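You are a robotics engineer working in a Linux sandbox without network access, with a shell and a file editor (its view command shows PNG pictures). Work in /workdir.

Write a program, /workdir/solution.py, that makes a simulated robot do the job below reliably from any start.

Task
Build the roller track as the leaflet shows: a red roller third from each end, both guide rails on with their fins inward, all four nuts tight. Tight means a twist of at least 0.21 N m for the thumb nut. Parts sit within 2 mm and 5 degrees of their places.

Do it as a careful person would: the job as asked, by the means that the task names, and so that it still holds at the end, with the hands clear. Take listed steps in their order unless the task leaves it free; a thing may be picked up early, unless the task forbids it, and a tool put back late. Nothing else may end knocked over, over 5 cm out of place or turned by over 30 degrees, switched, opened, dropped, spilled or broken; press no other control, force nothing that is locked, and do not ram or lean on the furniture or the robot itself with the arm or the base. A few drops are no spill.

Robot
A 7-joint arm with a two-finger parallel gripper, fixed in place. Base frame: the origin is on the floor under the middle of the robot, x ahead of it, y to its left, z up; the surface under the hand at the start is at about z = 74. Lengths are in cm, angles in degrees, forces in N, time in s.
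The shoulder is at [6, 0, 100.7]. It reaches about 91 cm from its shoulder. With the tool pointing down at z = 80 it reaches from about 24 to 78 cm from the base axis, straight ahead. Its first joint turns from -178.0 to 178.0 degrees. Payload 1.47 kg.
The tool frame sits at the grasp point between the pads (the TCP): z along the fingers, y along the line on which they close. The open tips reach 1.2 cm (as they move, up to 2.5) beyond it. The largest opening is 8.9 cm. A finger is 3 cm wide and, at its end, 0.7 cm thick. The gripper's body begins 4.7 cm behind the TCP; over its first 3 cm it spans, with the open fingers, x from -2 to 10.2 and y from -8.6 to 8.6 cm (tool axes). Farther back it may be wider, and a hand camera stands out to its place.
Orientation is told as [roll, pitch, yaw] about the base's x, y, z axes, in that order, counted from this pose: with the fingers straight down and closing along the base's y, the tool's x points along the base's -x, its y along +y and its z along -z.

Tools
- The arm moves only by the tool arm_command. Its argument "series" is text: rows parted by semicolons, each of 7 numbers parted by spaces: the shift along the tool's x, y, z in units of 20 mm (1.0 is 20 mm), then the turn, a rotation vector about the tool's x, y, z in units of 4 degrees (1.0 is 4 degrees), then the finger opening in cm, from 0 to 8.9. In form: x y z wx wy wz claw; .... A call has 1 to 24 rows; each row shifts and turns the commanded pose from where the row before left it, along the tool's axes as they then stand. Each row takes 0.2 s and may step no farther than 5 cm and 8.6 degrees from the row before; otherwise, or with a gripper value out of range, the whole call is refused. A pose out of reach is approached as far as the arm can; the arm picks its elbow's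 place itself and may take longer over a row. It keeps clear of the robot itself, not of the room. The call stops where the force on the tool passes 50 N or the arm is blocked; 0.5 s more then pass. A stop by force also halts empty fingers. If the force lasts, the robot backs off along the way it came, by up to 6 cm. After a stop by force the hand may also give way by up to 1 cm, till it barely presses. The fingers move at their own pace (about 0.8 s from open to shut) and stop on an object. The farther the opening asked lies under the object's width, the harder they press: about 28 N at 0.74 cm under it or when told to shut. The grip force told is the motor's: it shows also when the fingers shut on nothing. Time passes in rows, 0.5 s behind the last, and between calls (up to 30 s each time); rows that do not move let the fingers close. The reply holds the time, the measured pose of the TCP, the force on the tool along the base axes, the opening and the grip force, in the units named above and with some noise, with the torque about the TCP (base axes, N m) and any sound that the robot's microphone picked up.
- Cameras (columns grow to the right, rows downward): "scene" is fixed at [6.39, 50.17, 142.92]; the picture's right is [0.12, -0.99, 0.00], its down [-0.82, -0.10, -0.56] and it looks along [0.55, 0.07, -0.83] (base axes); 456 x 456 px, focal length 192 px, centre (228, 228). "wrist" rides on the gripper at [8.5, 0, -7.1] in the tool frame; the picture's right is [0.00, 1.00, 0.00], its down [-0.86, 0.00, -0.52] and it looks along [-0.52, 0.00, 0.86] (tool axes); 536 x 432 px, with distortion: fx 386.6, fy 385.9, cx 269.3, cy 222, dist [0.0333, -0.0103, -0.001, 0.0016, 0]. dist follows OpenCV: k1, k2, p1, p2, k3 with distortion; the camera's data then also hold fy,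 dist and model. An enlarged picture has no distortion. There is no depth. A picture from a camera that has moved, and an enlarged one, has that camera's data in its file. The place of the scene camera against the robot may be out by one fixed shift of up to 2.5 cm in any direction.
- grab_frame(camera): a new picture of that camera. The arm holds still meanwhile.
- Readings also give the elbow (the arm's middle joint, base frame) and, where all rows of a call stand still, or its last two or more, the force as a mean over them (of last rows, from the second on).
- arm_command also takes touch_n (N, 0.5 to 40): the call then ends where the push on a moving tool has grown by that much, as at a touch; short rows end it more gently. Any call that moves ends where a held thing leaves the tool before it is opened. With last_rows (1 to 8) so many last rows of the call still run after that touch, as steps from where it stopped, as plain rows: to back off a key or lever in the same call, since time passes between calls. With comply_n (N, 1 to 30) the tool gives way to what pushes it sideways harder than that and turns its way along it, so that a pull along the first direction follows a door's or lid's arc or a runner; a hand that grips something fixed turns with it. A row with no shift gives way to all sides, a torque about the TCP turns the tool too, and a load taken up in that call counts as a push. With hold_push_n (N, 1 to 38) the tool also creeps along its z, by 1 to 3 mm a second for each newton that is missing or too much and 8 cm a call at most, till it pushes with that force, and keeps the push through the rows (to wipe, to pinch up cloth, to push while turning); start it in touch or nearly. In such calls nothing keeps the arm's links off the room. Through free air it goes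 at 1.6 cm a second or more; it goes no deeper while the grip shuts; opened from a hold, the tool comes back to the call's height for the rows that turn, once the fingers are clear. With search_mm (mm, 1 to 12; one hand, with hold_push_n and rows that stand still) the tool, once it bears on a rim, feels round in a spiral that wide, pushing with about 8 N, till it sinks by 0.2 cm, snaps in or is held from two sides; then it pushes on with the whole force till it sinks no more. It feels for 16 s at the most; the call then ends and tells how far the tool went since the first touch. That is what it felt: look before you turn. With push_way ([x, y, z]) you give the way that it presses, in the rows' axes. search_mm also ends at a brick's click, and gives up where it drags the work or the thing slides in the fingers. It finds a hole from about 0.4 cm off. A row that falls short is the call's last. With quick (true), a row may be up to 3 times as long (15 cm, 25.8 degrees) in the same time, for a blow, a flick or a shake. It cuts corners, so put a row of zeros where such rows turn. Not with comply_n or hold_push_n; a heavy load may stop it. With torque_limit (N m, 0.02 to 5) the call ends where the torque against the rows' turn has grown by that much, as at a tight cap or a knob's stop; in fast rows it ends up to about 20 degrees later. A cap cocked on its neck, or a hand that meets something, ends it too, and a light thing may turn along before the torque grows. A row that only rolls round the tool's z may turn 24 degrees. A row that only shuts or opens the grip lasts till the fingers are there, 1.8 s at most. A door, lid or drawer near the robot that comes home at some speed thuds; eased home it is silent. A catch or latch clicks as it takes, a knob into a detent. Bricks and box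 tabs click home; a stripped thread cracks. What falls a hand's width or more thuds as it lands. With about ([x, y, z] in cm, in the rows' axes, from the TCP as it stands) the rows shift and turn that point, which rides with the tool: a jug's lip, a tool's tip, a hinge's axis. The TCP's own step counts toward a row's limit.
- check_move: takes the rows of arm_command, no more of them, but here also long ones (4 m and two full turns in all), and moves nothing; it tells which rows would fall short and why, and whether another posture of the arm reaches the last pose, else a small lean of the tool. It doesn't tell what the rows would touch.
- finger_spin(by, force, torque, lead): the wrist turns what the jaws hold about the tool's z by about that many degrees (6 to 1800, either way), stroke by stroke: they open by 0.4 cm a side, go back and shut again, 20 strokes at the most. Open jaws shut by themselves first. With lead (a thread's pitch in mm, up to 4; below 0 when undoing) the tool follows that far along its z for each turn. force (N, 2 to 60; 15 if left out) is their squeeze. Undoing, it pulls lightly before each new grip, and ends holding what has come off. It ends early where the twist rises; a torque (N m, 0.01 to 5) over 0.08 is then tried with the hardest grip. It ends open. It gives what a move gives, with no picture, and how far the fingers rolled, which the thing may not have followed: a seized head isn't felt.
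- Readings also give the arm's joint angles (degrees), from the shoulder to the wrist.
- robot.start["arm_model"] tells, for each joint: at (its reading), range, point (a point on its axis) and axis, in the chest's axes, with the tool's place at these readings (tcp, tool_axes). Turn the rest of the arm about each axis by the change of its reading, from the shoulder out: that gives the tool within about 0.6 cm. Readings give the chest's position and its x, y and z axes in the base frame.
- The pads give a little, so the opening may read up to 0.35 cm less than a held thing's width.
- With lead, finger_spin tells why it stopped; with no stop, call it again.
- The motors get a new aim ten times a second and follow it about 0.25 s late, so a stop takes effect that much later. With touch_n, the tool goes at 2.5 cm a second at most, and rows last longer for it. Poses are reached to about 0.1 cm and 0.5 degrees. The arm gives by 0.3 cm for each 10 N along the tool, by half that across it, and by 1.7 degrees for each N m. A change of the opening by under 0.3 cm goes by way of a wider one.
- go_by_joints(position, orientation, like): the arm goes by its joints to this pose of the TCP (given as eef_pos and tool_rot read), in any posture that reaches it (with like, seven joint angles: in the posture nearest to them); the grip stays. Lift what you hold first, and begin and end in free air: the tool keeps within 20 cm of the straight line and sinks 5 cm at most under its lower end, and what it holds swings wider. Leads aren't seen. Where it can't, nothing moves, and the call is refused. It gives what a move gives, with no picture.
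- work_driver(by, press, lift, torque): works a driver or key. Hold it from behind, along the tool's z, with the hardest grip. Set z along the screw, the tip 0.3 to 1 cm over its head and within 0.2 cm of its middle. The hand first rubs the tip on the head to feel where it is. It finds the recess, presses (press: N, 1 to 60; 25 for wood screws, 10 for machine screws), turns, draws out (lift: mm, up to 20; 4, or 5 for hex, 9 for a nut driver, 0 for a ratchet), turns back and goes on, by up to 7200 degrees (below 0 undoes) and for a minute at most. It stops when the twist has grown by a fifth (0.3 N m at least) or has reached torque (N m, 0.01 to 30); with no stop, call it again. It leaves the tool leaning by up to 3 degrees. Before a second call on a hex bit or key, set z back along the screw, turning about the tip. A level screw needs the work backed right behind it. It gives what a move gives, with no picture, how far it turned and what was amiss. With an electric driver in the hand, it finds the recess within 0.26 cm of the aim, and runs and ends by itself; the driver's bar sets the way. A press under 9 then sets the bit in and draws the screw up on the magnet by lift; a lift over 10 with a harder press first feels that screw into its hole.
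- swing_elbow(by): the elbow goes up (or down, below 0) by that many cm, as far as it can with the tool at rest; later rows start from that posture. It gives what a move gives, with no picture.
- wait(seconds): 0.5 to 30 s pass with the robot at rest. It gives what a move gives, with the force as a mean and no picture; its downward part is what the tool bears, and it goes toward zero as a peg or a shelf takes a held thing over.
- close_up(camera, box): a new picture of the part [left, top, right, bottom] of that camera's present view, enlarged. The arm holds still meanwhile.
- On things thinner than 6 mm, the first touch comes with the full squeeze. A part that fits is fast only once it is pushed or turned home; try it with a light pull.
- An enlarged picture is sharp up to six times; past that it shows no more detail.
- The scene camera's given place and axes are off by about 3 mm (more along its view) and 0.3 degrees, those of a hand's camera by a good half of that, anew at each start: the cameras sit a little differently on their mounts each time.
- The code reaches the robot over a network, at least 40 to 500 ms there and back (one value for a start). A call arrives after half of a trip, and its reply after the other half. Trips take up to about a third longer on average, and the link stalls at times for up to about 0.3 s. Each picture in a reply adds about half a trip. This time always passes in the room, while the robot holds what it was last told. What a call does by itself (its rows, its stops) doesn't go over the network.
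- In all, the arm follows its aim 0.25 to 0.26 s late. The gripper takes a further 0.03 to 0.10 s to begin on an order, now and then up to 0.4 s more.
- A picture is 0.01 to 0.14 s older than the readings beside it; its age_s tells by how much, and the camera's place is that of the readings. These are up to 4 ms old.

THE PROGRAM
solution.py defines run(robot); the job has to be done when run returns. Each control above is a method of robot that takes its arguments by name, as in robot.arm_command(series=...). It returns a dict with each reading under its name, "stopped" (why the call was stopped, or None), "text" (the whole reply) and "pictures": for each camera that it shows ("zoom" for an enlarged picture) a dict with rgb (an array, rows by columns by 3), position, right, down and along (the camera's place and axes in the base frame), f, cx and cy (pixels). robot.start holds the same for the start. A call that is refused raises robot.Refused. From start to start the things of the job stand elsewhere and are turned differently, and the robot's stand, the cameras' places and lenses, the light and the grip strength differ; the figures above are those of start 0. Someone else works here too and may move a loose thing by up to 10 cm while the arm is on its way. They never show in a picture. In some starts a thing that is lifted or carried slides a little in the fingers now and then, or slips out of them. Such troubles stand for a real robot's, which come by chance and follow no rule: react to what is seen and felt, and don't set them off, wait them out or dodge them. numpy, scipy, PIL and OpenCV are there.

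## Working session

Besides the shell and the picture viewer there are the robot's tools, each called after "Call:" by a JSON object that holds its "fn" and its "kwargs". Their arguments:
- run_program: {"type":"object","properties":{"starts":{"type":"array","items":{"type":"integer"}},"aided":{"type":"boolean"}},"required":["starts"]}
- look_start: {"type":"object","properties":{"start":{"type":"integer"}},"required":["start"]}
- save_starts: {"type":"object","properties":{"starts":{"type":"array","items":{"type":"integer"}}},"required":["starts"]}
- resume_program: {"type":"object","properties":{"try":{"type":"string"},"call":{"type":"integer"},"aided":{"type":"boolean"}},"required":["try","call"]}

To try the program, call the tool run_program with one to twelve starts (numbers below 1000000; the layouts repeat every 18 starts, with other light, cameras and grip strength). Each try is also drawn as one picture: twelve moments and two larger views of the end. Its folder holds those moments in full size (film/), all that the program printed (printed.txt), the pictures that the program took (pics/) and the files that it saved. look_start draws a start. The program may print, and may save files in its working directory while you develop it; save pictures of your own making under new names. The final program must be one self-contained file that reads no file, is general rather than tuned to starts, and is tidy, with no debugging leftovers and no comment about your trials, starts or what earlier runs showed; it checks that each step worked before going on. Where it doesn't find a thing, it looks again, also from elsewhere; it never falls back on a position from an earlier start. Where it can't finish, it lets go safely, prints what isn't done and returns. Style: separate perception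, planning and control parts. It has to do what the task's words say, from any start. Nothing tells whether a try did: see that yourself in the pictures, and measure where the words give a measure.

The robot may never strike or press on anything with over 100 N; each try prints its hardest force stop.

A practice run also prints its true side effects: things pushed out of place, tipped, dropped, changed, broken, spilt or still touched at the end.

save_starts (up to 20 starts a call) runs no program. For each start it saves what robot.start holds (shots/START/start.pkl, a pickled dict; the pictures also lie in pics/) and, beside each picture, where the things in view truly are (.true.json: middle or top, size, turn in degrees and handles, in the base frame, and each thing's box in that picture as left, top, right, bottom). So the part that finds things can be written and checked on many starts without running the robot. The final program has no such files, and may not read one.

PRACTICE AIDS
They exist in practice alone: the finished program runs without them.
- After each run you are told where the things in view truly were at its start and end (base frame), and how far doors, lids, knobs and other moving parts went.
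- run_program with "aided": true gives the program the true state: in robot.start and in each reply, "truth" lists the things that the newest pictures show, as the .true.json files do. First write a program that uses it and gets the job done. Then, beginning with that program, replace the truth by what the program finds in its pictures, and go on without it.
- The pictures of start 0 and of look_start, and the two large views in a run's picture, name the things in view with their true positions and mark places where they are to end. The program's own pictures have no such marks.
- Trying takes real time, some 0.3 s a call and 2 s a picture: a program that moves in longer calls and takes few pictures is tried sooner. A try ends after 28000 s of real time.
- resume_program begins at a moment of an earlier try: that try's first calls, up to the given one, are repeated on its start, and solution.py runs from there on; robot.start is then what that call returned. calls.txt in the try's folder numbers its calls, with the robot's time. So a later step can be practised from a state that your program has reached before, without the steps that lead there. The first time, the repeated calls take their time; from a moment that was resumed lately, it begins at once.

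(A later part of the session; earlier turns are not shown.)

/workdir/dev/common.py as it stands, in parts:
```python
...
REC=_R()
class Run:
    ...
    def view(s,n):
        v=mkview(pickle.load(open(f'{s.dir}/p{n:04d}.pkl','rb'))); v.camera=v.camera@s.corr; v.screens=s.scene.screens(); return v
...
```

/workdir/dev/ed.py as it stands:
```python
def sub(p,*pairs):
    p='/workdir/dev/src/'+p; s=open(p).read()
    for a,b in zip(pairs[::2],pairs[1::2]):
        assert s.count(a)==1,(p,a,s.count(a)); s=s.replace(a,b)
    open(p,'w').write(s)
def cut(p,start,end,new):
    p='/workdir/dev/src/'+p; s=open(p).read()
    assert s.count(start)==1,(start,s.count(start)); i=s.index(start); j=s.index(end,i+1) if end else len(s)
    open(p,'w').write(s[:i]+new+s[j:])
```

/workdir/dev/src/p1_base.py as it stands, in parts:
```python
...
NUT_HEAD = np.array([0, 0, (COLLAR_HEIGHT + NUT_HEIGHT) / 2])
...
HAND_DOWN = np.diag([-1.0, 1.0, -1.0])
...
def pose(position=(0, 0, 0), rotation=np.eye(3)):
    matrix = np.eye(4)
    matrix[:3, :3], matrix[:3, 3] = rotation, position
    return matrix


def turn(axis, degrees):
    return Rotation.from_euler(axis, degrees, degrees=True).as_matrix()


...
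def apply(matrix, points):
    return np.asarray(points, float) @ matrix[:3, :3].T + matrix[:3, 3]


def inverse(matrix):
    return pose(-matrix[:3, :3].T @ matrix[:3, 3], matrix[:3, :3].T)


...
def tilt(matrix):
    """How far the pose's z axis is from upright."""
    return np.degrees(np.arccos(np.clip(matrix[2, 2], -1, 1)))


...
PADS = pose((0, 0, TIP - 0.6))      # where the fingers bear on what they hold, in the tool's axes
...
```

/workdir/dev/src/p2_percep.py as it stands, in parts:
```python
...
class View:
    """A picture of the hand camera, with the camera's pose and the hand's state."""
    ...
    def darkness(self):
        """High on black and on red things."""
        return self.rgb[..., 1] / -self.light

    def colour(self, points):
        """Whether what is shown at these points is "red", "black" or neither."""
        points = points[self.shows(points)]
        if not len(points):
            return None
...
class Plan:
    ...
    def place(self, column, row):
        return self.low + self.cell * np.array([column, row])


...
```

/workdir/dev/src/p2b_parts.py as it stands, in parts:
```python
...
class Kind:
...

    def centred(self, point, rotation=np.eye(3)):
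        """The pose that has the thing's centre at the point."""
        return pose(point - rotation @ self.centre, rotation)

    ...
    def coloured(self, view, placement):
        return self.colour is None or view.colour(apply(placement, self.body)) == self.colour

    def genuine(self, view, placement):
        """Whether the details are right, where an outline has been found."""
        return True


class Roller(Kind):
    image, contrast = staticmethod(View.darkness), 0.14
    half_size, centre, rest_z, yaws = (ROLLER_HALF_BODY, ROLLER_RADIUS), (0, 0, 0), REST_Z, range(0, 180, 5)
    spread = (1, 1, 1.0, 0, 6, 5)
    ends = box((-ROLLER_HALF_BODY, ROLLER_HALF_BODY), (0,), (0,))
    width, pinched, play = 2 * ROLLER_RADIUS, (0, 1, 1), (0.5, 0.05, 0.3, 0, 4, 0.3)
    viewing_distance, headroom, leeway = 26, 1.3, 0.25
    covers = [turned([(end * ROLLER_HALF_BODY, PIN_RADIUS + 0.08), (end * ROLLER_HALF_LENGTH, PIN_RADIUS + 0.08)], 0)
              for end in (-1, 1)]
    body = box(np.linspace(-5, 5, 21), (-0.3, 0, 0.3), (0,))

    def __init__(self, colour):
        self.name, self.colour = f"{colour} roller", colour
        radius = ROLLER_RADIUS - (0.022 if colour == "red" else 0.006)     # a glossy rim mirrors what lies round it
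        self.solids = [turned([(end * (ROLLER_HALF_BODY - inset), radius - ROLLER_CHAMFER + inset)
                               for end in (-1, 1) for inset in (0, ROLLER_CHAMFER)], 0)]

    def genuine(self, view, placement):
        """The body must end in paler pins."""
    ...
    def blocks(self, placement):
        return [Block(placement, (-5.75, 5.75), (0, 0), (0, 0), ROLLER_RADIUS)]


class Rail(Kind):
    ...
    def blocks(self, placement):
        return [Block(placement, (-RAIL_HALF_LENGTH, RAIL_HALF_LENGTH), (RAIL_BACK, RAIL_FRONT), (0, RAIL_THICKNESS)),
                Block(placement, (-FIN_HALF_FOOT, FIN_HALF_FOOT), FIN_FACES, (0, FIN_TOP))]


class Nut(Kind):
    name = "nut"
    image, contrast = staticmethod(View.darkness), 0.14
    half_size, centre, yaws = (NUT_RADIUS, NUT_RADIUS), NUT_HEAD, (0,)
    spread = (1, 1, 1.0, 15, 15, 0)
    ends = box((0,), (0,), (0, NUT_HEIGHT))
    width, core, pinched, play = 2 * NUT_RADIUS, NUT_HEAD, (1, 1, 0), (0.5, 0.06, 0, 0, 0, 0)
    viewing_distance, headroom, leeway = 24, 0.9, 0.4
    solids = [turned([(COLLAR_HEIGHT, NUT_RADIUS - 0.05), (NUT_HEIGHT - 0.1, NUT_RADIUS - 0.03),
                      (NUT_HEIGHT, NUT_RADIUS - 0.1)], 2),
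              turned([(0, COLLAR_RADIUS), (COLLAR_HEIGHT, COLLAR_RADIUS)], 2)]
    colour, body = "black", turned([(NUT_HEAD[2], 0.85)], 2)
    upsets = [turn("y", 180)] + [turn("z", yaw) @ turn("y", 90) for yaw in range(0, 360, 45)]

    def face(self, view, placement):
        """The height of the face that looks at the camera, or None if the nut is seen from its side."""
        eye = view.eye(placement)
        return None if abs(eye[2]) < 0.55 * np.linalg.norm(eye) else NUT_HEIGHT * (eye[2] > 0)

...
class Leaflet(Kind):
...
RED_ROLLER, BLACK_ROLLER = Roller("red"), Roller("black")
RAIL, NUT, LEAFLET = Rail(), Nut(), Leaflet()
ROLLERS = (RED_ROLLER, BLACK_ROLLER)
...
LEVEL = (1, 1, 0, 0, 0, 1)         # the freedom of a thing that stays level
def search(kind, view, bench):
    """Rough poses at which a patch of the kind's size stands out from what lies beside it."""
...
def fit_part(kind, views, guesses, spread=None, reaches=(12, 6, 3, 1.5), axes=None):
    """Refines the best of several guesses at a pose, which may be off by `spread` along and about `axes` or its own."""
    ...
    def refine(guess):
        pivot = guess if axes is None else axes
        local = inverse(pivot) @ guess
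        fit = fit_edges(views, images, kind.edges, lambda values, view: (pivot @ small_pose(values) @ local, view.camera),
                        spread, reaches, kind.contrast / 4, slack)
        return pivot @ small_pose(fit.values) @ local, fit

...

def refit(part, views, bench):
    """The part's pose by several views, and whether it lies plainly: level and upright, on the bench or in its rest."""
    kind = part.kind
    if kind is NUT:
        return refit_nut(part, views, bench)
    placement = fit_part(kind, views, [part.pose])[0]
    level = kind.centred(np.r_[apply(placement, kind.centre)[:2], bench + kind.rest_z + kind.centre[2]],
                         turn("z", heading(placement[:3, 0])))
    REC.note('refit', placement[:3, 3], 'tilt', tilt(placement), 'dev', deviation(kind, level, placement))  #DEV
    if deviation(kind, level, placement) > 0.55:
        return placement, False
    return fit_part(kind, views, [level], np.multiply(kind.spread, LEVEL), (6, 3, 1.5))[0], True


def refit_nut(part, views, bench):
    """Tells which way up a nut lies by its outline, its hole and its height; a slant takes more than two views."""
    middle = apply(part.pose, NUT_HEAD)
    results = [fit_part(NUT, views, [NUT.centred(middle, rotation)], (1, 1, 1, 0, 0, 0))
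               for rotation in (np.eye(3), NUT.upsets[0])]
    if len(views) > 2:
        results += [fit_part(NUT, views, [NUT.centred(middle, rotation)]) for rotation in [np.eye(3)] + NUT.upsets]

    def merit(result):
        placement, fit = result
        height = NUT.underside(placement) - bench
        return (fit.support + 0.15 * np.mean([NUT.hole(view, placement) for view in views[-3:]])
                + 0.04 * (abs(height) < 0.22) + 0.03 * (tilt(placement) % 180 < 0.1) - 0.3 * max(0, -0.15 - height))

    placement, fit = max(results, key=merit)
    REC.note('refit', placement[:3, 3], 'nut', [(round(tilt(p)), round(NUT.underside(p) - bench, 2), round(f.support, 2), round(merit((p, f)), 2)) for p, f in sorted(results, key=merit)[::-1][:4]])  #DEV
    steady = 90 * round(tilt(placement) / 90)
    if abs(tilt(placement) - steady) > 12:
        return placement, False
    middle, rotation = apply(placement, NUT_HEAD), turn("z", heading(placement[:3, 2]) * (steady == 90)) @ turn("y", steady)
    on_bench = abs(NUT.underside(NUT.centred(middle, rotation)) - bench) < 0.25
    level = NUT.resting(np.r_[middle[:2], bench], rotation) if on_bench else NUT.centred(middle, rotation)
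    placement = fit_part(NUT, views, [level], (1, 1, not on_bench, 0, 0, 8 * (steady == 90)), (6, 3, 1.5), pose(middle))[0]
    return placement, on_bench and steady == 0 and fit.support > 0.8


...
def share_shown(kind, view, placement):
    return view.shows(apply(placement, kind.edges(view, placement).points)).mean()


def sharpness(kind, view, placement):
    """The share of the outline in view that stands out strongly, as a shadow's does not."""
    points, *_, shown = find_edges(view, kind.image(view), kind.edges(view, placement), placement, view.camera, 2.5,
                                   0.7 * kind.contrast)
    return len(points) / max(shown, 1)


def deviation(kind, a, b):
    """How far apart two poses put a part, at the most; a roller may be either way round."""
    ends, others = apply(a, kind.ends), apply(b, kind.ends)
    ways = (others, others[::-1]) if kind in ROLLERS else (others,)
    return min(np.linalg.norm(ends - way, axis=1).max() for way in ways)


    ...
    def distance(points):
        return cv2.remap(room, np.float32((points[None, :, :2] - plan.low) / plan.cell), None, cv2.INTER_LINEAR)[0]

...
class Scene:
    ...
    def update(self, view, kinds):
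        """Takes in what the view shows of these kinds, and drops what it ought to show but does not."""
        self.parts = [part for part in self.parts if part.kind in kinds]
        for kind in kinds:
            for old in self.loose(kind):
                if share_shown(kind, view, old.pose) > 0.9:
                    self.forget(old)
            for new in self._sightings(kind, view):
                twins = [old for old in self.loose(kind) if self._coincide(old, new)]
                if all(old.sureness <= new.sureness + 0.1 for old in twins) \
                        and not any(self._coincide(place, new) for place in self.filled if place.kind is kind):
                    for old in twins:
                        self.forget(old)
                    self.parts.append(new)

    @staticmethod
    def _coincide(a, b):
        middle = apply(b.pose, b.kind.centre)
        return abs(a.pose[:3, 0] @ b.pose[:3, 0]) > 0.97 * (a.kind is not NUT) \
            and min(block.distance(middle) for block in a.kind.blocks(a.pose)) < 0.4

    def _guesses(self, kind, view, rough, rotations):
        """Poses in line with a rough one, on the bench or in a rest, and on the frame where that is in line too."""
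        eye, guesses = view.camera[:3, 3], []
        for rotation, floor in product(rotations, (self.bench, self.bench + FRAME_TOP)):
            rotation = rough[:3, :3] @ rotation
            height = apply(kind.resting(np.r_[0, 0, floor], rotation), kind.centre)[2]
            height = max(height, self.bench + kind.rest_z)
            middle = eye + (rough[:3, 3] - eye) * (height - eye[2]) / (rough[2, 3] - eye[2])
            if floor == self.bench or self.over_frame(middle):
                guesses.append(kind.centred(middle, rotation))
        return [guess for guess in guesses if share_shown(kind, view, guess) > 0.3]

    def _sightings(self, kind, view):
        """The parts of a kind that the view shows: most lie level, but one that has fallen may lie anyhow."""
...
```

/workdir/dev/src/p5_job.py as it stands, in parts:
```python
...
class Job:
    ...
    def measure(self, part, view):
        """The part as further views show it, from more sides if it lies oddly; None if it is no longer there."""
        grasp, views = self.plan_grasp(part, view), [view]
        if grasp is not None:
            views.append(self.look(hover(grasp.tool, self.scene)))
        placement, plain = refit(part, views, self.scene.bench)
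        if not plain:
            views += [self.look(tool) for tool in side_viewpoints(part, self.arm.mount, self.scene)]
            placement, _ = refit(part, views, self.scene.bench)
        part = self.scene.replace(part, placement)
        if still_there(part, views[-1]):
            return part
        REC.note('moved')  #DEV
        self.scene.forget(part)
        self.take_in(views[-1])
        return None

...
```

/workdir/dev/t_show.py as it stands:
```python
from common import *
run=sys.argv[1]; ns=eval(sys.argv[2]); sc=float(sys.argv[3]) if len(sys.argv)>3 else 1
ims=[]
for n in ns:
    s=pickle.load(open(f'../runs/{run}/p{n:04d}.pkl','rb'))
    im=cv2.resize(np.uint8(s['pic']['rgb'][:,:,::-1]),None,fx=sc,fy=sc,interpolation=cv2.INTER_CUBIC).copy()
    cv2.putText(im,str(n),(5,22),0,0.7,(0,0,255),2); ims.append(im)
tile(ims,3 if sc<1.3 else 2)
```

View /workdir/dev/v.png

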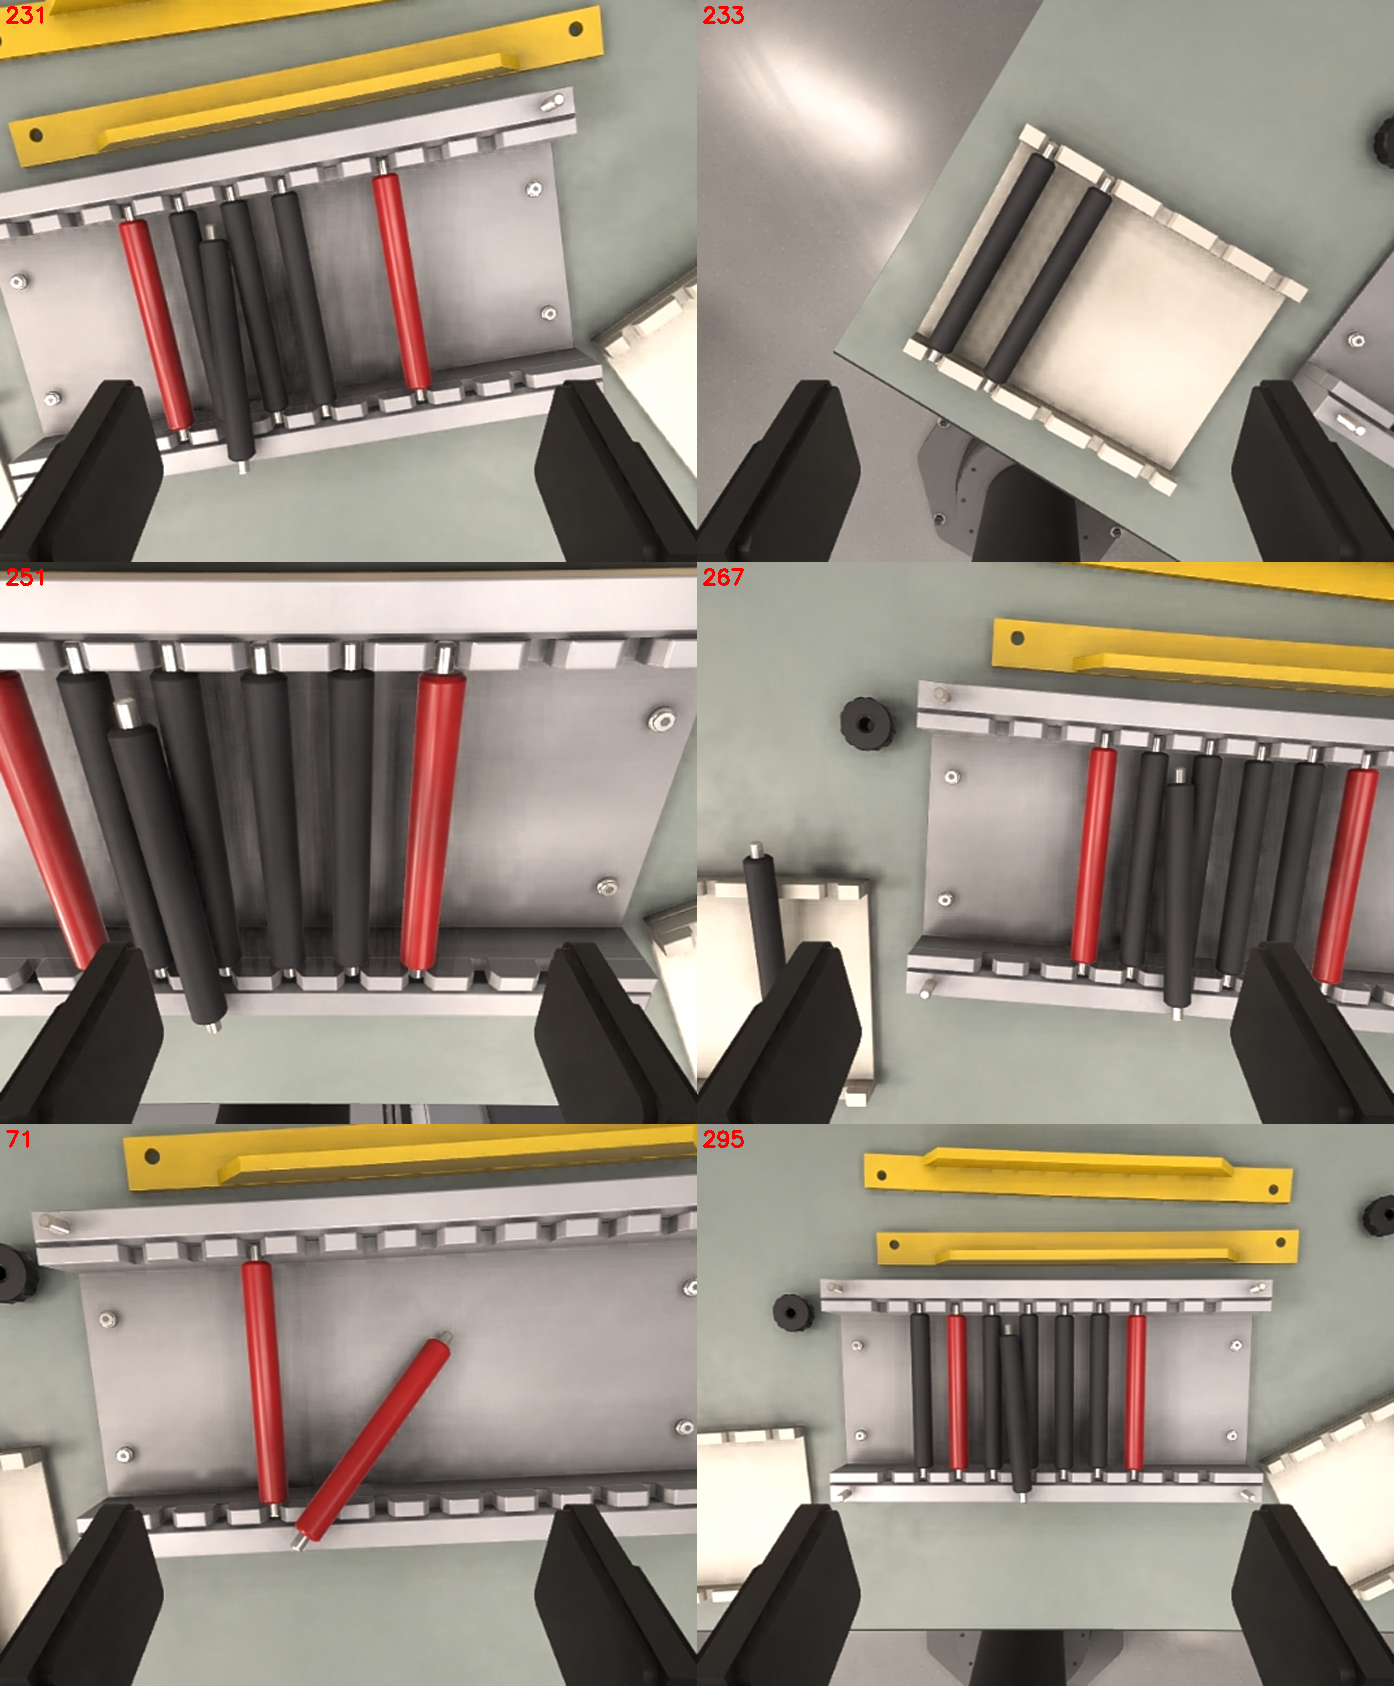

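```bash
cd /workdir/runs; grep -E "^#|grab_frame" 017_start3/log.txt | awk '/grab_frame/{n=$1;next}{print n,$0}' | grep -vE "held|free|miss|check" | sed 's/np.float64//g' | cut -c1-190 | awk '/near left nut 0/{f=1} f' | head -150
```

```text
71 # ===== near left nut 0
75 # hint [33.264, 57.94, 74.033] 1.0 [([33.3, 57.9, 74.0], 1.0)]
77 # refit [33.316, 57.892, 73.961] nut [(0, (-0.07), (0.98), (1.22)), (180, (0.36), (0.87), (1.01))]
77 # grasp [33.33, 57.919, 76.783] tw 0.0 lean 0.0 3.9 0.0 None
77 # DROP nut 7 17 lean 0 [-26.345, 7.474, 3.35]
77 # SETBACK the part slipped out of the fingers
77 # ===== near left nut 1
91 # hint [49.347, 53.053, 74.033] 1.0 [([49.4, 53.0, 74.0], 0.97)]
93 # refit [49.373, 52.986, 73.991] nut [(0, (-0.04), (0.96), (1.21)), (180, (0.43), (0.94), (1.09))]
93 # grasp [49.385, 52.977, 76.783] tw 90.0 lean 0.0 3.4 0.75 None
93 # DROP nut 18 23 lean 55 [-18.992, -8.023, 4.79]
93 # SETBACK the part slipped out of the fingers
93 # ===== near left nut 2
107 # hint [23.774, 28.284, 74.033] 1.0 [([23.7, 28.2, 74.0], 1.0)]
109 # refit [23.645, 28.187, 75.414] nut [(180, (-0.02), (0.95), (1.08)), (0, (-0.47), (0.95), (0.92))]
114 # refit [23.655, 28.178, 75.463] nut [(180, (0.03), (0.94), (1.15)), (175, (-0.08), (0.97), (1.13)), (0, (-0.44), (0.89), (0.91)), (2, (-0.46), (0.9), (0.88))]
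116 # grasp [22.35, 28.452, 76.742] tw -72.183 lean 60.0 3.9 25.772 -20
131 # hint [48.832, 43.7, 75.575] 1.0 [([49.0, 43.3, 75.3], 0.96)]
133 # refit [47.866, 43.312, 76.328] nut [(180, (0.9), (0.48), (0.53)), (0, (-0.86), (0.56), (0.41))]
138 # refit [49.069, 43.349, 75.424] nut [(89, (0.03), (0.99), (1.03)), (86, (0.06), (0.86), (0.9)), (83, (0.07), (0.77), (0.79)), (105, (0.02), (0.67), (0.7))]
138 # grasp [48.106, 43.321, 76.693] tw -44.113 lean 0.0 3.9 18.12 0
150 # hint [48.795, 43.7, 75.456] 0.958 [([48.8, 43.7, 75.2], 0.99)]
152 # refit [47.554, 43.648, 74.685] nut [(0, (0.65), (0.63), (0.68)), (180, (0.62), (0.66), (0.67))]
158 # refit [48.808, 43.66, 75.37] nut [(90, (-0.02), (0.99), (1.04)), (90, (-0.04), (0.8), (0.84)), (90, (-0.09), (0.79), (0.83)), (91, (-0.01), (0.72), (0.77))]
158 # grasp [46.801, 43.62, 77.014] tw 134.31 lean 10.0 3.9 10.989 60
174 # hint [43.38, 48.023, 74.255] 0.986 [([43.0, 48.0, 74.0], 1.0)]
176 # refit [43.015, 48.047, 74.01] nut [(0, (-0.02), (0.95), (1.1)), (180, (0.4), (0.88), (0.97))]
176 # grasp [43.02, 48.054, 76.783] tw 0.0 lean 0.0 3.9 0.0 None
183 # height 0.65 [0.02, -0.009, 0.65]
183 # height 0.65 [0.02, -0.009, 0.65]
193 # ===== near right nut 0
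195 # hint [72.807, 19.343, 74.033] 1.0 [([80.0, 10.4, 74.0], 0.94), ([72.8, 19.3, 74.0], 1.0)]
197 # refit [72.822, 19.34, 74.061] nut [(0, (0.03), (0.98), (1.21)), (180, (0.44), (0.89), (1.03))]
197 # grasp [72.811, 19.336, 76.783] tw 0.0 lean 0.0 3.9 0.0 None
197 # SETBACK the fingers did not close on the part
197 # ===== near right nut 1
209 # hint [79.988, 10.412, 74.033] 0.944 [([80.0, 10.4, 74.0], 1.0)]
211 # refit [79.968, 10.388, 74.066] nut [(0, (0.03), (0.98), (1.18)), (180, (0.48), (0.91), (1.05))]
213 # grasp [80.3, 10.435, 76.996] tw 0.0 lean 15.0 3.9 4.875 15
213 # DROP nut 5 15 lean 0 [28.365, 14.112, 3.511]
213 # SETBACK the part slipped out of the fingers
213 # ===== near right nut 2
228 # hint [72.861, 17.2, 74.033] 1.0 [([75.0, 10.1, 74.0], 1.0), ([69.4, 25.0, 74.0], 1.0)]
230 # hint [74.961, 10.098, 74.033] 1.0 [([75.0, 10.0, 74.0], 1.0)]
232 # refit [74.938, 9.966, 75.535] nut [(180, (0.1), (0.99), (1.14)), (0, (-0.38), (1.0), (1.0))]
237 # refit [74.909, 9.942, 75.447] nut [(180, (0.01), (0.95), (1.13)), (177, (-0.05), (0.97), (1.12)), (0, (-0.46), (0.9), (0.89)), (3, (-0.48), (0.9), (0.86))]
239 # grasp [74.634, 8.639, 76.742] tw 71.035 lean 60.0 3.9 25.761 -20
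252 # hint [63.363, 28.13, 75.554] 1.0 [([69.4, 25.0, 74.0], 0.98), ([63.6, 28.0, 75.2], 0.99)]
254 # refit [63.117, 28.604, 74.423] nut [(0, (0.39), (0.75), (0.78)), (180, (0.84), (0.72), (0.73))]
260 # refit [63.647, 28.009, 75.445] nut [(90, (0.03), (0.99), (1.04)), (90, (0.04), (0.96), (1.02)), (90, (0.02), (0.82), (0.85)), (90, (-0.02), (0.8), (0.84))]
260 # grasp [62.096, 29.78, 77.055] tw 103.162 lean 20.0 3.9 10.032 60
277 # hint [62.63, 29.027, 74.188] 0.986 [([69.4, 25.0, 74.0], 1.0), ([62.5, 29.1, 74.0], 1.0)]
279 # refit [62.537, 29.048, 74.022] nut [(0, (-0.01), (0.94), (1.09)), (180, (0.39), (0.92), (1.01))]
279 # grasp [62.541, 29.05, 76.783] tw 0.0 lean 0.0 3.9 0.0 None
279 # DROP nut 5 22 lean 55 [14.342, 13.005, 3.3]
279 # SETBACK the part slipped out of the fingers
279 # ===== near right nut 3
293 # hint [66.832, 20.058, 74.033] 1.0 [([69.4, 25.0, 74.0], 1.0), ([65.3, 23.4, 74.0], 1.0)]
295 # hint [65.272, 23.406, 74.033] 1.0 [([69.4, 25.1, 74.0], 1.0), ([65.3, 23.5, 74.0], 1.0)]
297 # refit [65.338, 23.439, 74.113] nut [(0, (0.08), (0.94), (1.09)), (180, (0.49), (0.91), (1.01))]
297 # grasp [65.308, 23.43, 76.783] tw 0.0 lean 0.0 3.9 0.0 None
305 # height 0.67 [-0.032, 0.006, 0.67]
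305 # height 0.67 [-0.032, 0.006, 0.67]
315 # ===== far left nut 0
320 # hint [69.386, 25.061, 74.033] 1.0 [([69.4, 25.0, 74.0], 0.97)]
322 # refit [69.401, 25.05, 74.022] nut [(0, (-0.01), (0.96), (1.1)), (180, (0.38), (0.9), (1.0))]
322 # grasp [69.406, 25.052, 76.783] tw 0.0 lean 0.0 3.9 0.0 None
322 # DROP nut 16 19 lean 0 [-9.195, 9.085, 6.82]
322 # SETBACK the part slipped out of the fingers
322 # ===== far left nut 1
336 # hint [42.235, 39.244, 74.033] 1.0 []
338 # hint [28.334, 49.712, 74.033] 0.841 [([28.2, 49.8, 74.0], 0.9)]
340 # refit [28.144, 49.765, 75.421] nut [(180, (-0.01), (0.96), (1.13)), (0, (-0.49), (0.87), (0.87))]
345 # refit [28.154, 49.781, 75.499] nut [(180, (0.07), (0.92), (1.13)), (176, (-0.03), (0.91), (1.08)), (0, (-0.4), (0.85), (0.87)), (1, (-0.4), (0.85), (0.85))]
345 # grasp [28.709, 50.603, 76.814] tw -9.821 lean 5.0 3.9 34.72 5
357 # hint [41.488, 45.814, 75.476] 0.897 [([56.1, 46.2, 74.0], 1.0), ([41.3, 45.9, 74.0], 1.0)]
359 # refit [41.268, 45.913, 75.512] nut [(180, (0.08), (0.99), (1.15)), (0, (-0.39), (1.0), (1.02))]
364 # refit [41.266, 45.894, 75.474] nut [(180, (0.04), (0.94), (1.15)), (176, (-0.06), (0.95), (1.13)), (0, (-0.43), (0.91), (0.93)), (1, (-0.45), (0.91), (0.9))]
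364 # grasp [40.364, 46.87, 76.742] tw -101.291 lean 60.0 3.9 26.083 -20
378 # hint [43.36, 46.957, 75.598] 1.0 [([56.1, 46.2, 74.0], 1.0)]
380 # hint [56.117, 46.186, 74.033] 1.0 [([56.3, 46.1, 74.0], 1.0)]
382 # refit [56.333, 46.083, 75.548] nut [(180, (0.11), (0.96), (1.14)), (0, (-0.36), (0.98), (1.02))]
387 # refit [56.311, 46.098, 75.491] nut [(180, (0.06), (0.94), (1.16)), (176, (-0.03), (0.95), (1.13)), (0, (-0.41), (0.9), (0.92)), (2, (-0.44), (0.91), (0.9))]
387 # grasp [55.126, 46.713, 76.742] tw -71.056 lean 60.0 3.9 25.762 -20
400 # hint [48.731, 43.698, 75.648] 1.0 [([43.7, 47.2, 75.7], 0.9), ([49.0, 43.6, 75.6], 0.97)]
402 # refit [47.705, 43.518, 74.863] nut [(0, (0.83), (0.6), (0.65)), (180, (0.8), (0.6), (0.61))]
408 # refit [49.012, 43.538, 75.42] nut [(89, (0.03), (0.99), (1.04)), (92, (-0.07), (0.74), (0.78)), (92, (0.02), (0.73), (0.76)), (90, (0.07), (0.7), (0.76))]
410 # grasp [47.012, 43.505, 77.014] tw 134.229 lean 10.0 3.9 10.987 60
428 # hint [43.674, 47.233, 75.659] 0.896 []
430 # hint [56.138, 35.514, 74.285] 0.972 [([56.0, 35.8, 74.0], 1.0)]
432 # refit [56.052, 35.81, 74.046] nut [(0, (0.01), (0.94), (1.08)), (180, (0.43), (0.93), (1.02))]
432 # grasp [56.048, 35.808, 76.783] tw -0.0 lean 0.0 3.9 0.0 None
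432 # DROP nut 4 11 lean 55 [-3.685, 13.525, 3.33]
432 # SETBACK the part slipped out of the fingers
432 # ===== far left nut 2
446 # hint [48.709, 39.635, 74.033] 1.0 [([48.8, 39.6, 74.0], 1.0), ([43.6, 47.2, 75.6], 0.91)]
448 # refit [48.794, 39.549, 75.437] nut [(180, (0.0), (0.99), (1.15)), (0, (-0.45), (1.0), (1.01))]
453 # refit [48.81, 39.567, 75.486] nut [(180, (0.05), (0.94), (1.14)), (176, (-0.04), (0.96), (1.12)), (0, (-0.42), (0.92), (0.94)), (1, (-0.43), (0.92), (0.9))]
453 # grasp [48.801, 39.56, 76.693] tw 0.0 lean 0.0 3.9 33.88 0
465 # hint [49.944, 41.517, 75.517] 1.0 [([50.0, 41.5, 74.0], 1.0), ([43.7, 47.2, 75.7], 0.84)]
467 # refit [49.94, 41.49, 75.445] nut [(180, (0.01), (0.99), (1.16)), (0, (-0.42), (0.95), (0.97))]
472 # refit [49.953, 41.5, 75.465] nut [(180, (0.03), (0.95), (1.17)), (178, (-0.01), (0.94), (1.13)), (0, (-0.43), (0.89), (0.91)), (1, (-0.44), (0.89), (0.88))]
472 # grasp [51.017, 40.702, 76.742] tw 101.237 lean 60.0 3.9 26.083 -20
486 # hint [50.995, 41.259, 75.603] 1.0 [([43.7, 47.2, 75.6], 0.85), ([51.1, 41.1, 75.7], 0.97)]
488 # refit [50.375, 41.24, 74.257] nut [(0, (0.22), (0.68), (0.71)), (180, (0.75), (0.62), (0.62))]
494 # refit [51.138, 41.062, 75.427] nut [(89, (0.04), (1.0), (1.05)), (89, (0.04), (1.0), (1.05)), (88, (0.01), (0.84), (0.88)), (91, (0.0), (0.78), (0.82))]
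494 # grasp [49.202, 41.566, 77.014] tw 121.486 lean 10.0 3.9 11.653 60
510 # hint [56.18, 35.453, 74.362] 0.972 [([56.0, 35.5, 74.0], 1.0)]
512 # refit [56.049, 35.52, 73.968] nut [(0, (-0.07), (0.97), (1.1)), (180, (0.36), (0.96), (1.04))]
512 # grasp [56.068, 35.532, 76.783] tw 0.0 lean 0.0 3.9 0.0 None
519 # height 0.68 [0.043, -0.016, 0.68]
519 # height 0.68 [0.043, -0.016, 0.68]
525 # ===== far right nut 0
527 # hint [43.655, 47.231, 75.593] 0.855 [([43.6, 47.2, 75.5], 0.99)]
529 # refit [42.727, 47.108, 74.46] nut [(0, (0.43), (0.77), (0.8)), (180, (0.87), (0.69), (0.7))]
535 # refit [43.583, 47.218, 75.356] nut [(89, (-0.02), (0.99), (1.05)), (89, (-0.02), (0.91), (0.97)), (96, (-0.15), (0.78), (0.82)), (91, (-0.04), (0.73), (0.76))]
535 # grasp [41.235, 46.938, 77.055] tw 133.775 lean 20.0 3.9 10.48 60
551 # hint [46.754, 42.706, 74.166] 0.986 [([46.8, 42.6, 74.0], 1.0)]
553 # refit [46.762, 42.643, 74.02] nut [(0, (-0.01), (0.97), (1.13)), (180, (0.4), (0.92), (1.03))]
553 # grasp [46.765, 42.646, 76.783] tw 0.0 lean 0.0 3.9 0.0 None
553 # DROP nut 7 16 lean 45 [-2.361, 13.182, 7.659]
553 # SETBACK the part slipped out of the fingers
553 # ===== far right nut 1
568 # hint [55.224, 35.841, 74.033] 1.0 [([55.2, 35.8, 74.0], 1.0)]
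570 # refit [55.197, 35.84, 74.005] nut [(0, (-0.03), (0.95), (1.1)), (180, (0.41), (0.9), (1.0))]
570 # grasp [55.207, 35.845, 76.783] tw 0.0 lean 0.0 3.9 0.0 None
570 # DROP nut 9 11 lean 55 [11.851, 11.013, 9.873]
570 # SETBACK the part slipped out of the fingers
570 # ===== far right nut 2
583 # hint [63.431, 24.818, 74.033] 1.0 [([63.4, 24.8, 74.0], 1.0)]
585 # refit [63.443, 24.817, 74.065] nut [(0, (0.03), (0.96), (1.1)), (180, (0.44), (0.93), (1.02))]
585 # grasp [63.433, 24.813, 76.783] tw 0.0 lean 0.0 3.9 0.0 None
591 # height 0.64 [0.008, -0.02, 0.64]
591 # height 0.64 [0.008, -0.02, 0.64]
```

```bash
cd /workdir/dev; cat > t1.py <<'E'
from common import *
def dbg(S,kind,view):
    for rough in search(kind, view, S.bench):
        guesses = S._guesses(kind, view, rough, [turn("z", yaw) for yaw in kind.turns])
        if not guesses: continue
        placement, fit = fit_part(kind, [view], guesses, np.multiply(kind.spread, LEVEL))
        if kind in ROLLERS and not kind.coloured(view, placement): continue
        s=f'  rough {rough[:2,3].round(1)} level {placement[:3,3].round(1)} sup {fit.support:.2f} gen {kind.genuine(view,placement)}'
        spread = np.multiply(kind.spread, (1, 1, 0.1 if kind is NUT else 1, 1, 1, 1))
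        other, better = fit_part(kind, [view], guesses + S._guesses(kind, view, rough, kind.upsets[1:]), spread)
        print(s,f'| free {other[:3,3].round(1)} tilt {tilt(other):.0f} sup {better.support:.2f} gen {kind.genuine(view,other)} shown {share_shown(kind,view,other):.2f} sharp {sharpness(kind,view,other):.2f} col {kind.coloured(view,other)}')
if __name__=='__main__':
    R=Run('017_start2')
    for n in (41,43,106,126,128,172): print(n); dbg(R.scene,RED_ROLLER,R.view(n))
    R=Run('017_start3')
    for n in (378,428): print(n); dbg(R.scene,NUT,R.view(n))
E
python3 t1.py;  python3 t_show.py 017_start3 '[378,428,138,408]' 1.3
```

```text
41
43
  rough [40.5 11.8] level [40.6 12.1 75.6] sup 0.55 gen True | free [40.6 12.  76. ] tilt 4 sup 0.52 gen True shown 1.00 sharp 0.60 col True
106
  rough [40.8 12. ] level [40.2 12.1 75.6] sup 0.36 gen False | free [40.1 12.1 77.3] tilt 6 sup 0.35 gen False shown 1.00 sharp 0.51 col True
  rough [46.8  1. ] level [46.8  0.9 75.6] sup 0.97 gen False | free [46.2  1.5 76.8] tilt 2 sup 0.98 gen False shown 0.82 sharp 0.98 col True
126
  rough [40.7 11.9] level [40.4 12.3 75.6] sup 0.98 gen True | free [40.5 12.4 74.9] tilt 4 sup 0.98 gen True shown 1.00 sharp 0.98 col True
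  rough [46.7  1.3] level [46.7  1.1 75.6] sup 0.95 gen False | free [45.6  1.4 76.5] tilt 3 sup 0.97 gen False shown 0.91 sharp 0.96 col True
128
  rough [40.7 12. ] level [40.6 12.3 75.6] sup 0.50 gen True | free [40.6 12.3 75.4] tilt 6 sup 0.51 gen True shown 1.00 sharp 0.51 col True
  rough [46.7  1. ] level [46.7  0.9 75.6] sup 0.97 gen False | free [46.8  1.4 76.7] tilt 3 sup 0.97 gen False shown 0.81 sharp 0.96 col True
172
  rough [40.8 12. ] level [40.5 12.5 75.6] sup 0.56 gen True | free [40.6 12.3 75.3] tilt 5 sup 0.41 gen True shown 1.00 sharp 0.49 col True
  rough [46.6  1. ] level [46.6  0.9 75.6] sup 0.97 gen False | free [46.2  1.5 76.8] tilt 2 sup 0.97 gen False shown 0.82 sharp 0.97 col True
378
  rough [56.1 46.2] level [56.1 46.2 74. ] sup 1.00 gen True | free [55.2 46.1 75.6] tilt 121 sup 1.00 gen True shown 1.00 sharp 1.00 col True
  rough [43.3 47. ] level [43.4 47.2 74. ] sup 0.54 gen True | free [42.2 47.1 76.1] tilt 92 sup 0.68 gen True shown 1.00 sharp 0.51 col True
  rough [26.9 42. ] level [26.5 42.4 74. ] sup 0.38 gen False | free [26.3 42.6 75.8] tilt 111 sup 0.67 gen True shown 0.69 sharp 0.79 col True
  rough [51.1 31.4] level [50.7 31.  74. ] sup 0.35 gen False | free [50.  31.3 76.6] tilt 100 sup 0.75 gen False shown 0.36 sharp 0.89 col True
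  rough [41.7 40.2] level [41.3 40.2 74. ] sup 0.28 gen False | free [40.8 39.4 74.2] tilt 110 sup 0.86 gen False shown 0.42 sharp 0.69 col True
  rough [45.3 37. ] level [44.9 35.9 74. ] sup 0.50 gen False | free [45.  36.1 75.6] tilt 110 sup 0.70 gen True shown 0.49 sharp 0.66 col True
  rough [43.3 33.8] level [44.1 33.8 74. ] sup 0.35 gen False | free [44.4 36.  77.6] tilt 65 sup 0.68 gen False shown 0.56 sharp 0.47 col True
  rough [31.9 46.4] level [32.2 46.2 74. ] sup 0.17 gen True | free [32.5 45.4 76.4] tilt 92 sup 0.34 gen True shown 0.90 sharp 0.21 col False
  rough [30.7 42.2] level [31.4 42.  74. ] sup 0.26 gen True | free [31.8 42.2 75.7] tilt 74 sup 0.60 gen True shown 1.00 sharp 0.62 col True
  rough [33.1 40.2] level [33.  40.8 74. ] sup 0.35 gen True | free [33.8 39.7 74.3] tilt 82 sup 0.61 gen True shown 1.00 sharp 0.58 col False
  rough [25.1 50.6] level [25.2 49.8 74. ] sup 0.64 gen False | free [26.6 50.7 75.6] tilt 75 sup 0.62 gen False shown 0.55 sharp 0.34 col True
428
  rough [43.2 47.1] level [43.2 47.2 74. ] sup 0.57 gen True | free [43.9 47.4 76.8] tilt 95 sup 0.69 gen True shown 1.00 sharp 0.56 col True
  rough [55.  36.9] level [55.7 36.5 74. ] sup 0.46 gen False | free [55.6 36.5 76.3] tilt 67 sup 0.96 gen False shown 0.46 sharp 1.00 col True
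  rough [26.8 42.5] level [26.7 43.  74. ] sup 0.29 gen False | free [26.  42.8 75. ] tilt 111 sup 0.69 gen True shown 0.81 sharp 0.67 col True
  rough [51.4 31.3] level [51.  30.7 74. ] sup 0.40 gen False | free [52.4 31.9 75.8] tilt 68 sup 0.64 gen False shown 0.47 sharp 0.25 col True
  rough [41.4 40.3] level [40.8 40.1 74. ] sup 0.27 gen False | free [40.9 39.7 74.6] tilt 110 sup 0.71 gen True shown 0.56 sharp 0.57 col True
  rough [43.  33.7] level [44.1 33.8 74. ] sup 0.40 gen False | free [44.3 36.6 78. ] tilt 78 sup 0.72 gen True shown 0.58 sharp 0.57 col False
  rough [45.2 37.1] level [44.7 36.8 74. ] sup 0.12 gen False | free [44.8 36.3 75.5] tilt 111 sup 0.72 gen True shown 0.60 sharp 0.62 col True
  rough [33.  40.5] level [33.  40.7 74. ] sup 0.37 gen True | free [33.7 39.7 74.2] tilt 80 sup 0.62 gen True shown 1.00 sharp 0.66 col False
  rough [31.8 46.5] level [32.  46.3 74. ] sup 0.26 gen True | free [31.7 45.5 75.8] tilt 97 sup 0.31 gen True shown 0.97 sharp 0.22 col False
  rough [30.  40.7] level [30.3 40.5 74. ] sup 0.15 gen True | free [29.2 41.3 75.4] tilt 105 sup 0.57 gen True shown 1.00 sharp 0.58 col True
  rough [35.6 43.5] level [36.1 43.1 74. ] sup 0.25 gen True | free [36.7 43.9 76.5] tilt 66 sup 0.64 gen True shown 1.00 sharp 0.49 col True
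```

View /workdir/dev/v.png

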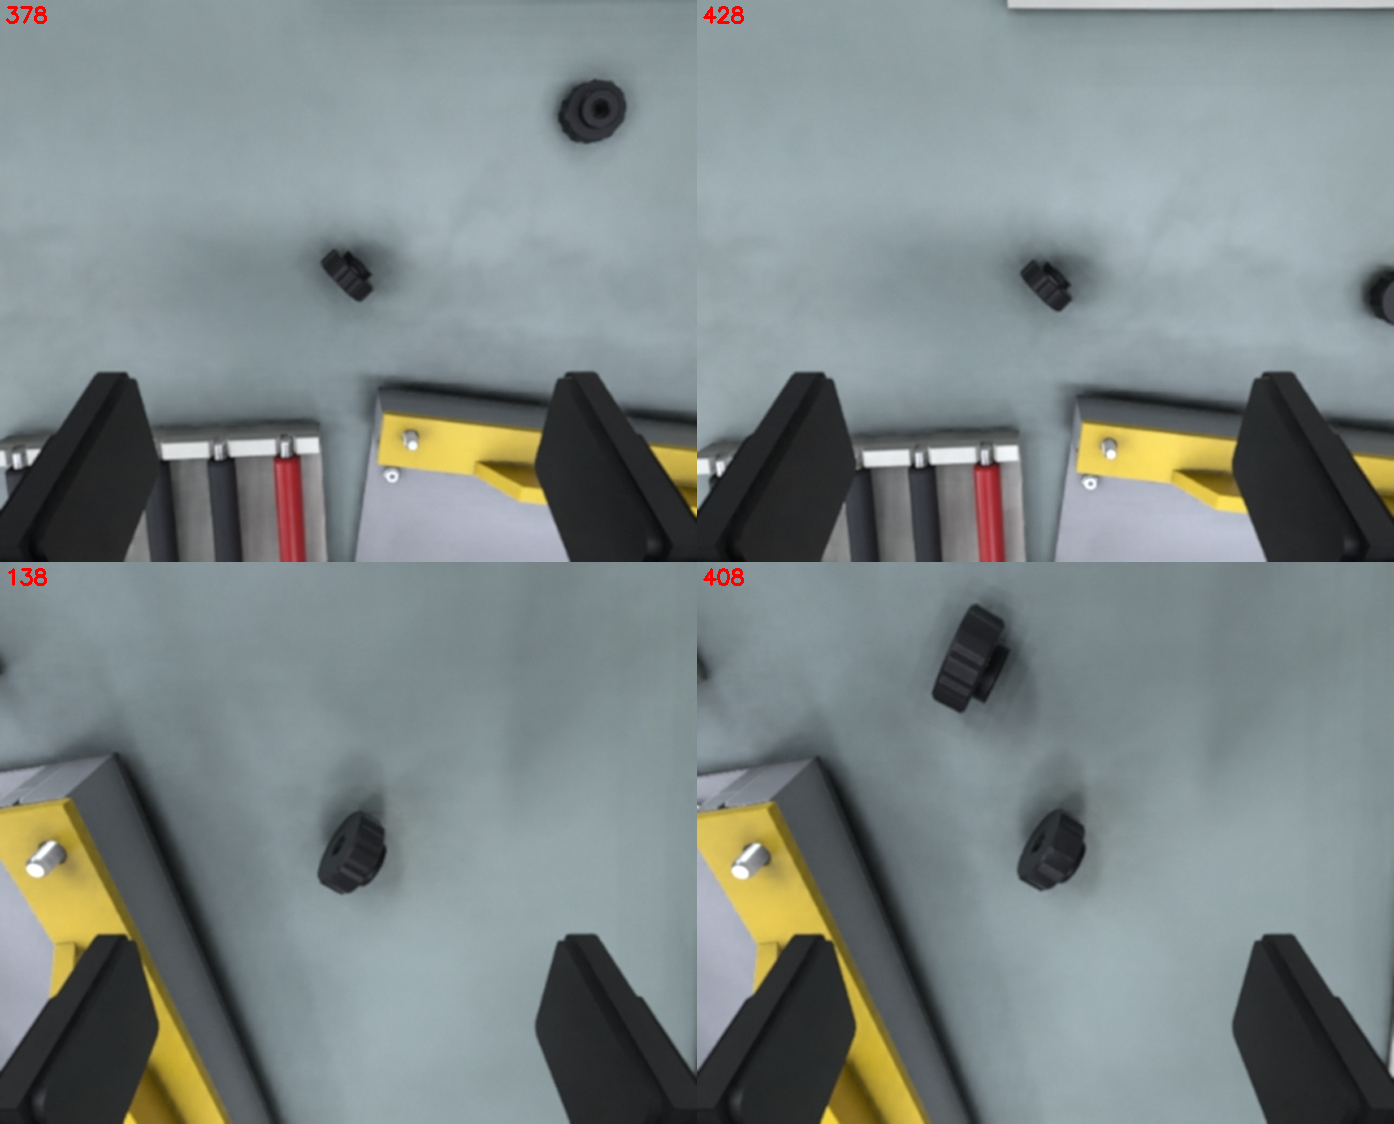

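```bash
cd /workdir/dev; cat > t2.py <<'E'
exec(open('ed.py').read())
sub('p2_percep.py','''        """High on black and on red things."""
        return self.rgb[..., 1] / -self.light
''','''        return self.rgb[..., 1] / -self.light

    def redness(self):
        """High on red things, also where they lie in a shadow."""
        return (0.5 * self.rgb[..., 0] - 1.5 * self.rgb[..., 1]) / self.light
''')
sub('p2b_parts.py','''    image, contrast = staticmethod(View.darkness), 0.14
    half_size, centre, rest_z, yaws''','''    contrast = 0.14
    half_size, centre, rest_z, yaws''',
'''        self.name, self.colour = f"{colour} roller", colour
''','''        self.name, self.colour = f"{colour} roller", colour
        self.image = View.redness if colour == "red" else View.darkness
''',
'''    def centred(self, point''','''    def axes(self, placement):
        """The axes along and about which `spread` counts."""
        return placement

    def centred(self, point''',
'''    spread = (1, 1, 1.0, 15, 15, 0)''','''    spread = (1, 1, 1.0, 15, 15, 15)''',
'''    def face(self, view, placement):''','''    def axes(self, placement):
        return pose(apply(placement, NUT_HEAD))

    def face(self, view, placement):''',
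'''pivot = guess if axes is None else axes''','''pivot = kind.axes(guess) if axes is None else axes''',
'''(6, 3, 1.5), pose(middle))[0]''','''(6, 3, 1.5))[0]''',
'''    if deviation(kind, level, placement) > 0.55:''','''    if deviation(kind, level, placement) > 0.35:''',
'''                        and not any(self._coincide(place, new) for place in self.filled if place.kind is kind):''',
'''                        and not any(self._in_line(place, new, view) for place in self.filled if place.kind is kind):''',
'''    @staticmethod
    def _coincide(a, b):
        middle = apply(b.pose, b.kind.centre)
        return abs(a.pose[:3, 0] @ b.pose[:3, 0]) > 0.97 * (a.kind is not NUT) \\
            and min(block.distance(middle) for block in a.kind.blocks(a.pose)) < 0.4
''','''    @staticmethod
    def _coincide(a, b, shifts=((0, 0, 0),), margin=0.4):
        """Whether two parts lie the same way, with the middle of b, shifted by one of the shifts, in a."""
        middles = apply(b.pose, b.kind.centre) + shifts
        return abs(a.pose[:3, 0] @ b.pose[:3, 0]) > 0.97 * (a.kind is not NUT) \\
            and min(block.distance(middles).min() for block in a.kind.blocks(a.pose)) < margin

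    def _in_line(self, place, part, view):
        """Whether what was taken for a loose part is the one at the place, at a height that was misjudged."""
        ray = apply(part.pose, part.kind.centre) - view.camera[:3, 3]
        return self._coincide(place, part, np.outer(np.linspace(-4, 4, 81), ray / np.linalg.norm(ray)), 0.0)
''')
sub('p5_job.py','''            placement, _ = refit(part, views, self.scene.bench)''','''            placement, _ = refit(part, views, self.scene.bench, [placement])''')
sub('p2b_parts.py','''def refit(part, views, bench):''','''def refit(part, views, bench, guesses=()):''',
'''    placement = fit_part(kind, views, [part.pose])[0]
    level''','''    placement = fit_part(kind, views, [part.pose, *guesses])[0]
    level''')
E
python3 t2.py; python3 t1.py | grep -E "^[0-9]|rough \[4[036]\.[0-9] (1|4[67])"
```

```text
41
43
  rough [40.7 12. ] level [40.6 12.4 75.6] sup 0.96 gen True | free [40.6 12.4 74.8] tilt 1 sup 0.97 gen True shown 1.00 sharp 0.99 col True
106
  rough [40.8 12.2] level [40.5 12.5 75.6] sup 0.98 gen True | free [40.6 12.5 75.4] tilt 7 sup 0.99 gen True shown 1.00 sharp 0.99 col True
126
  rough [40.7 12.1] level [40.9 12.3 75.6] sup 0.94 gen True | free [40.6 12.4 74.8] tilt 2 sup 0.99 gen True shown 1.00 sharp 1.00 col True
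128
  rough [40.9 12.2] level [40.6 12.5 75.6] sup 0.96 gen True | free [40.6 12.5 75.3] tilt 7 sup 1.00 gen True shown 1.00 sharp 1.00 col True
172
  rough [40.8 12.2] level [40.5 12.5 75.6] sup 0.95 gen True | free [40.6 12.5 75.5] tilt 8 sup 0.97 gen True shown 1.00 sharp 1.00 col True
378
  rough [43.3 47. ] level [43.4 47.2 74. ] sup 0.58 gen True | free [43.6 47.3 75.4] tilt 89 sup 1.00 gen True shown 1.00 sharp 1.00 col True
428
  rough [43.2 47.1] level [43.3 47.2 74. ] sup 0.52 gen True | free [43.5 47.3 75.4] tilt 89 sup 1.00 gen True shown 1.00 sharp 0.97 col True
```

```bash
cd /workdir/dev; cat > t3.py <<'E'
from common import *
import re
REC.on=False
for run in ('016_start0','016_start1','016_start9','016_start17','017_start15'):
    R=Run(run); n=None; prev=[]
    for line in open(R.dir+'/log.txt'):
        if 'grab_frame' in line: n=int(line.split()[0]); prev.append(n)
        m=re.match(r'# held red roller (\[.*?\]) was (\[.*?\])',line)
        if m:
            v=R.view(n); was=np.array(eval(m[2]))
            out=[]
            for img in (View.darkness,View.redness):
                RED_ROLLER.image=img
                held=pose(was,HAND_DOWN); pads=v.tool@PADS
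                p,f=fit_part(RED_ROLLER,[v],[v.tool@held],np.multiply(RED_ROLLER.play,LEVEL),(20,10,5,2,1.5),pads)
                q,g=fit_part(RED_ROLLER,[v],[v.tool@held],RED_ROLLER.play,(20,10,5,2,1.5),pads)
                out.append(((inverse(v.tool)@p)[:3,3].round(3).tolist(),round(float(f.support),2),(inverse(v.tool)@q)[:3,3].round(3).tolist()))
            print(run,n,out)
E
python3 t3.py
```

```text
016_start0 29 [([-1.502, -0.072, 1.845], 1.0, [-1.432, -0.043, 2.105]), ([-1.502, -0.073, 1.845], 1.0, [-1.451, -0.073, 1.803])]
016_start0 45 [([0.057, -0.011, 2.065], 1.0, [0.104, -0.011, 1.951]), ([0.057, -0.012, 2.065], 1.0, [0.107, -0.012, 1.944])]
016_start1 32 [([-0.12, -0.039, 1.973], 0.99, [-0.088, -0.041, 1.897]), ([-0.119, -0.04, 1.973], 1.0, [-0.086, -0.041, 1.898])]
016_start1 51 [([-0.063, -0.045, 1.963], 1.0, [-0.039, -0.045, 1.911]), ([-0.062, -0.046, 1.963], 1.0, [-0.036, -0.047, 1.902])]
016_start9 29 [([-0.054, 0.053, 1.958], 1.0, [-0.017, 0.055, 1.863]), ([-0.054, 0.053, 1.958], 1.0, [-0.016, 0.055, 1.861])]
016_start9 47 [([-0.034, 0.091, 1.958], 1.0, [0.001, 0.095, 1.857]), ([-0.034, 0.091, 1.958], 1.0, [0.002, 0.095, 1.853])]
016_start17 36 [([-0.03, -0.038, 1.887], 1.0, [-0.006, -0.038, 1.831]), ([-0.03, -0.04, 1.887], 1.0, [-0.003, -0.039, 1.825])]
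016_start17 52 [([0.016, -0.041, 2.007], 1.0, [0.055, -0.043, 1.9]), ([0.016, -0.043, 2.007], 1.0, [0.059, -0.045, 1.89])]
017_start15 47 [([0.031, -0.001, 2.055], 1.0, [0.088, -0.003, 1.922]), ([0.031, -0.001, 2.055], 1.0, [0.09, -0.003, 1.92])]
017_start15 95 [([0.075, 0.016, 1.786], 0.96, [0.079, 0.005, 1.542]), ([0.075, 0.015, 1.786], 0.96, [0.082, 0.004, 1.526])]
```

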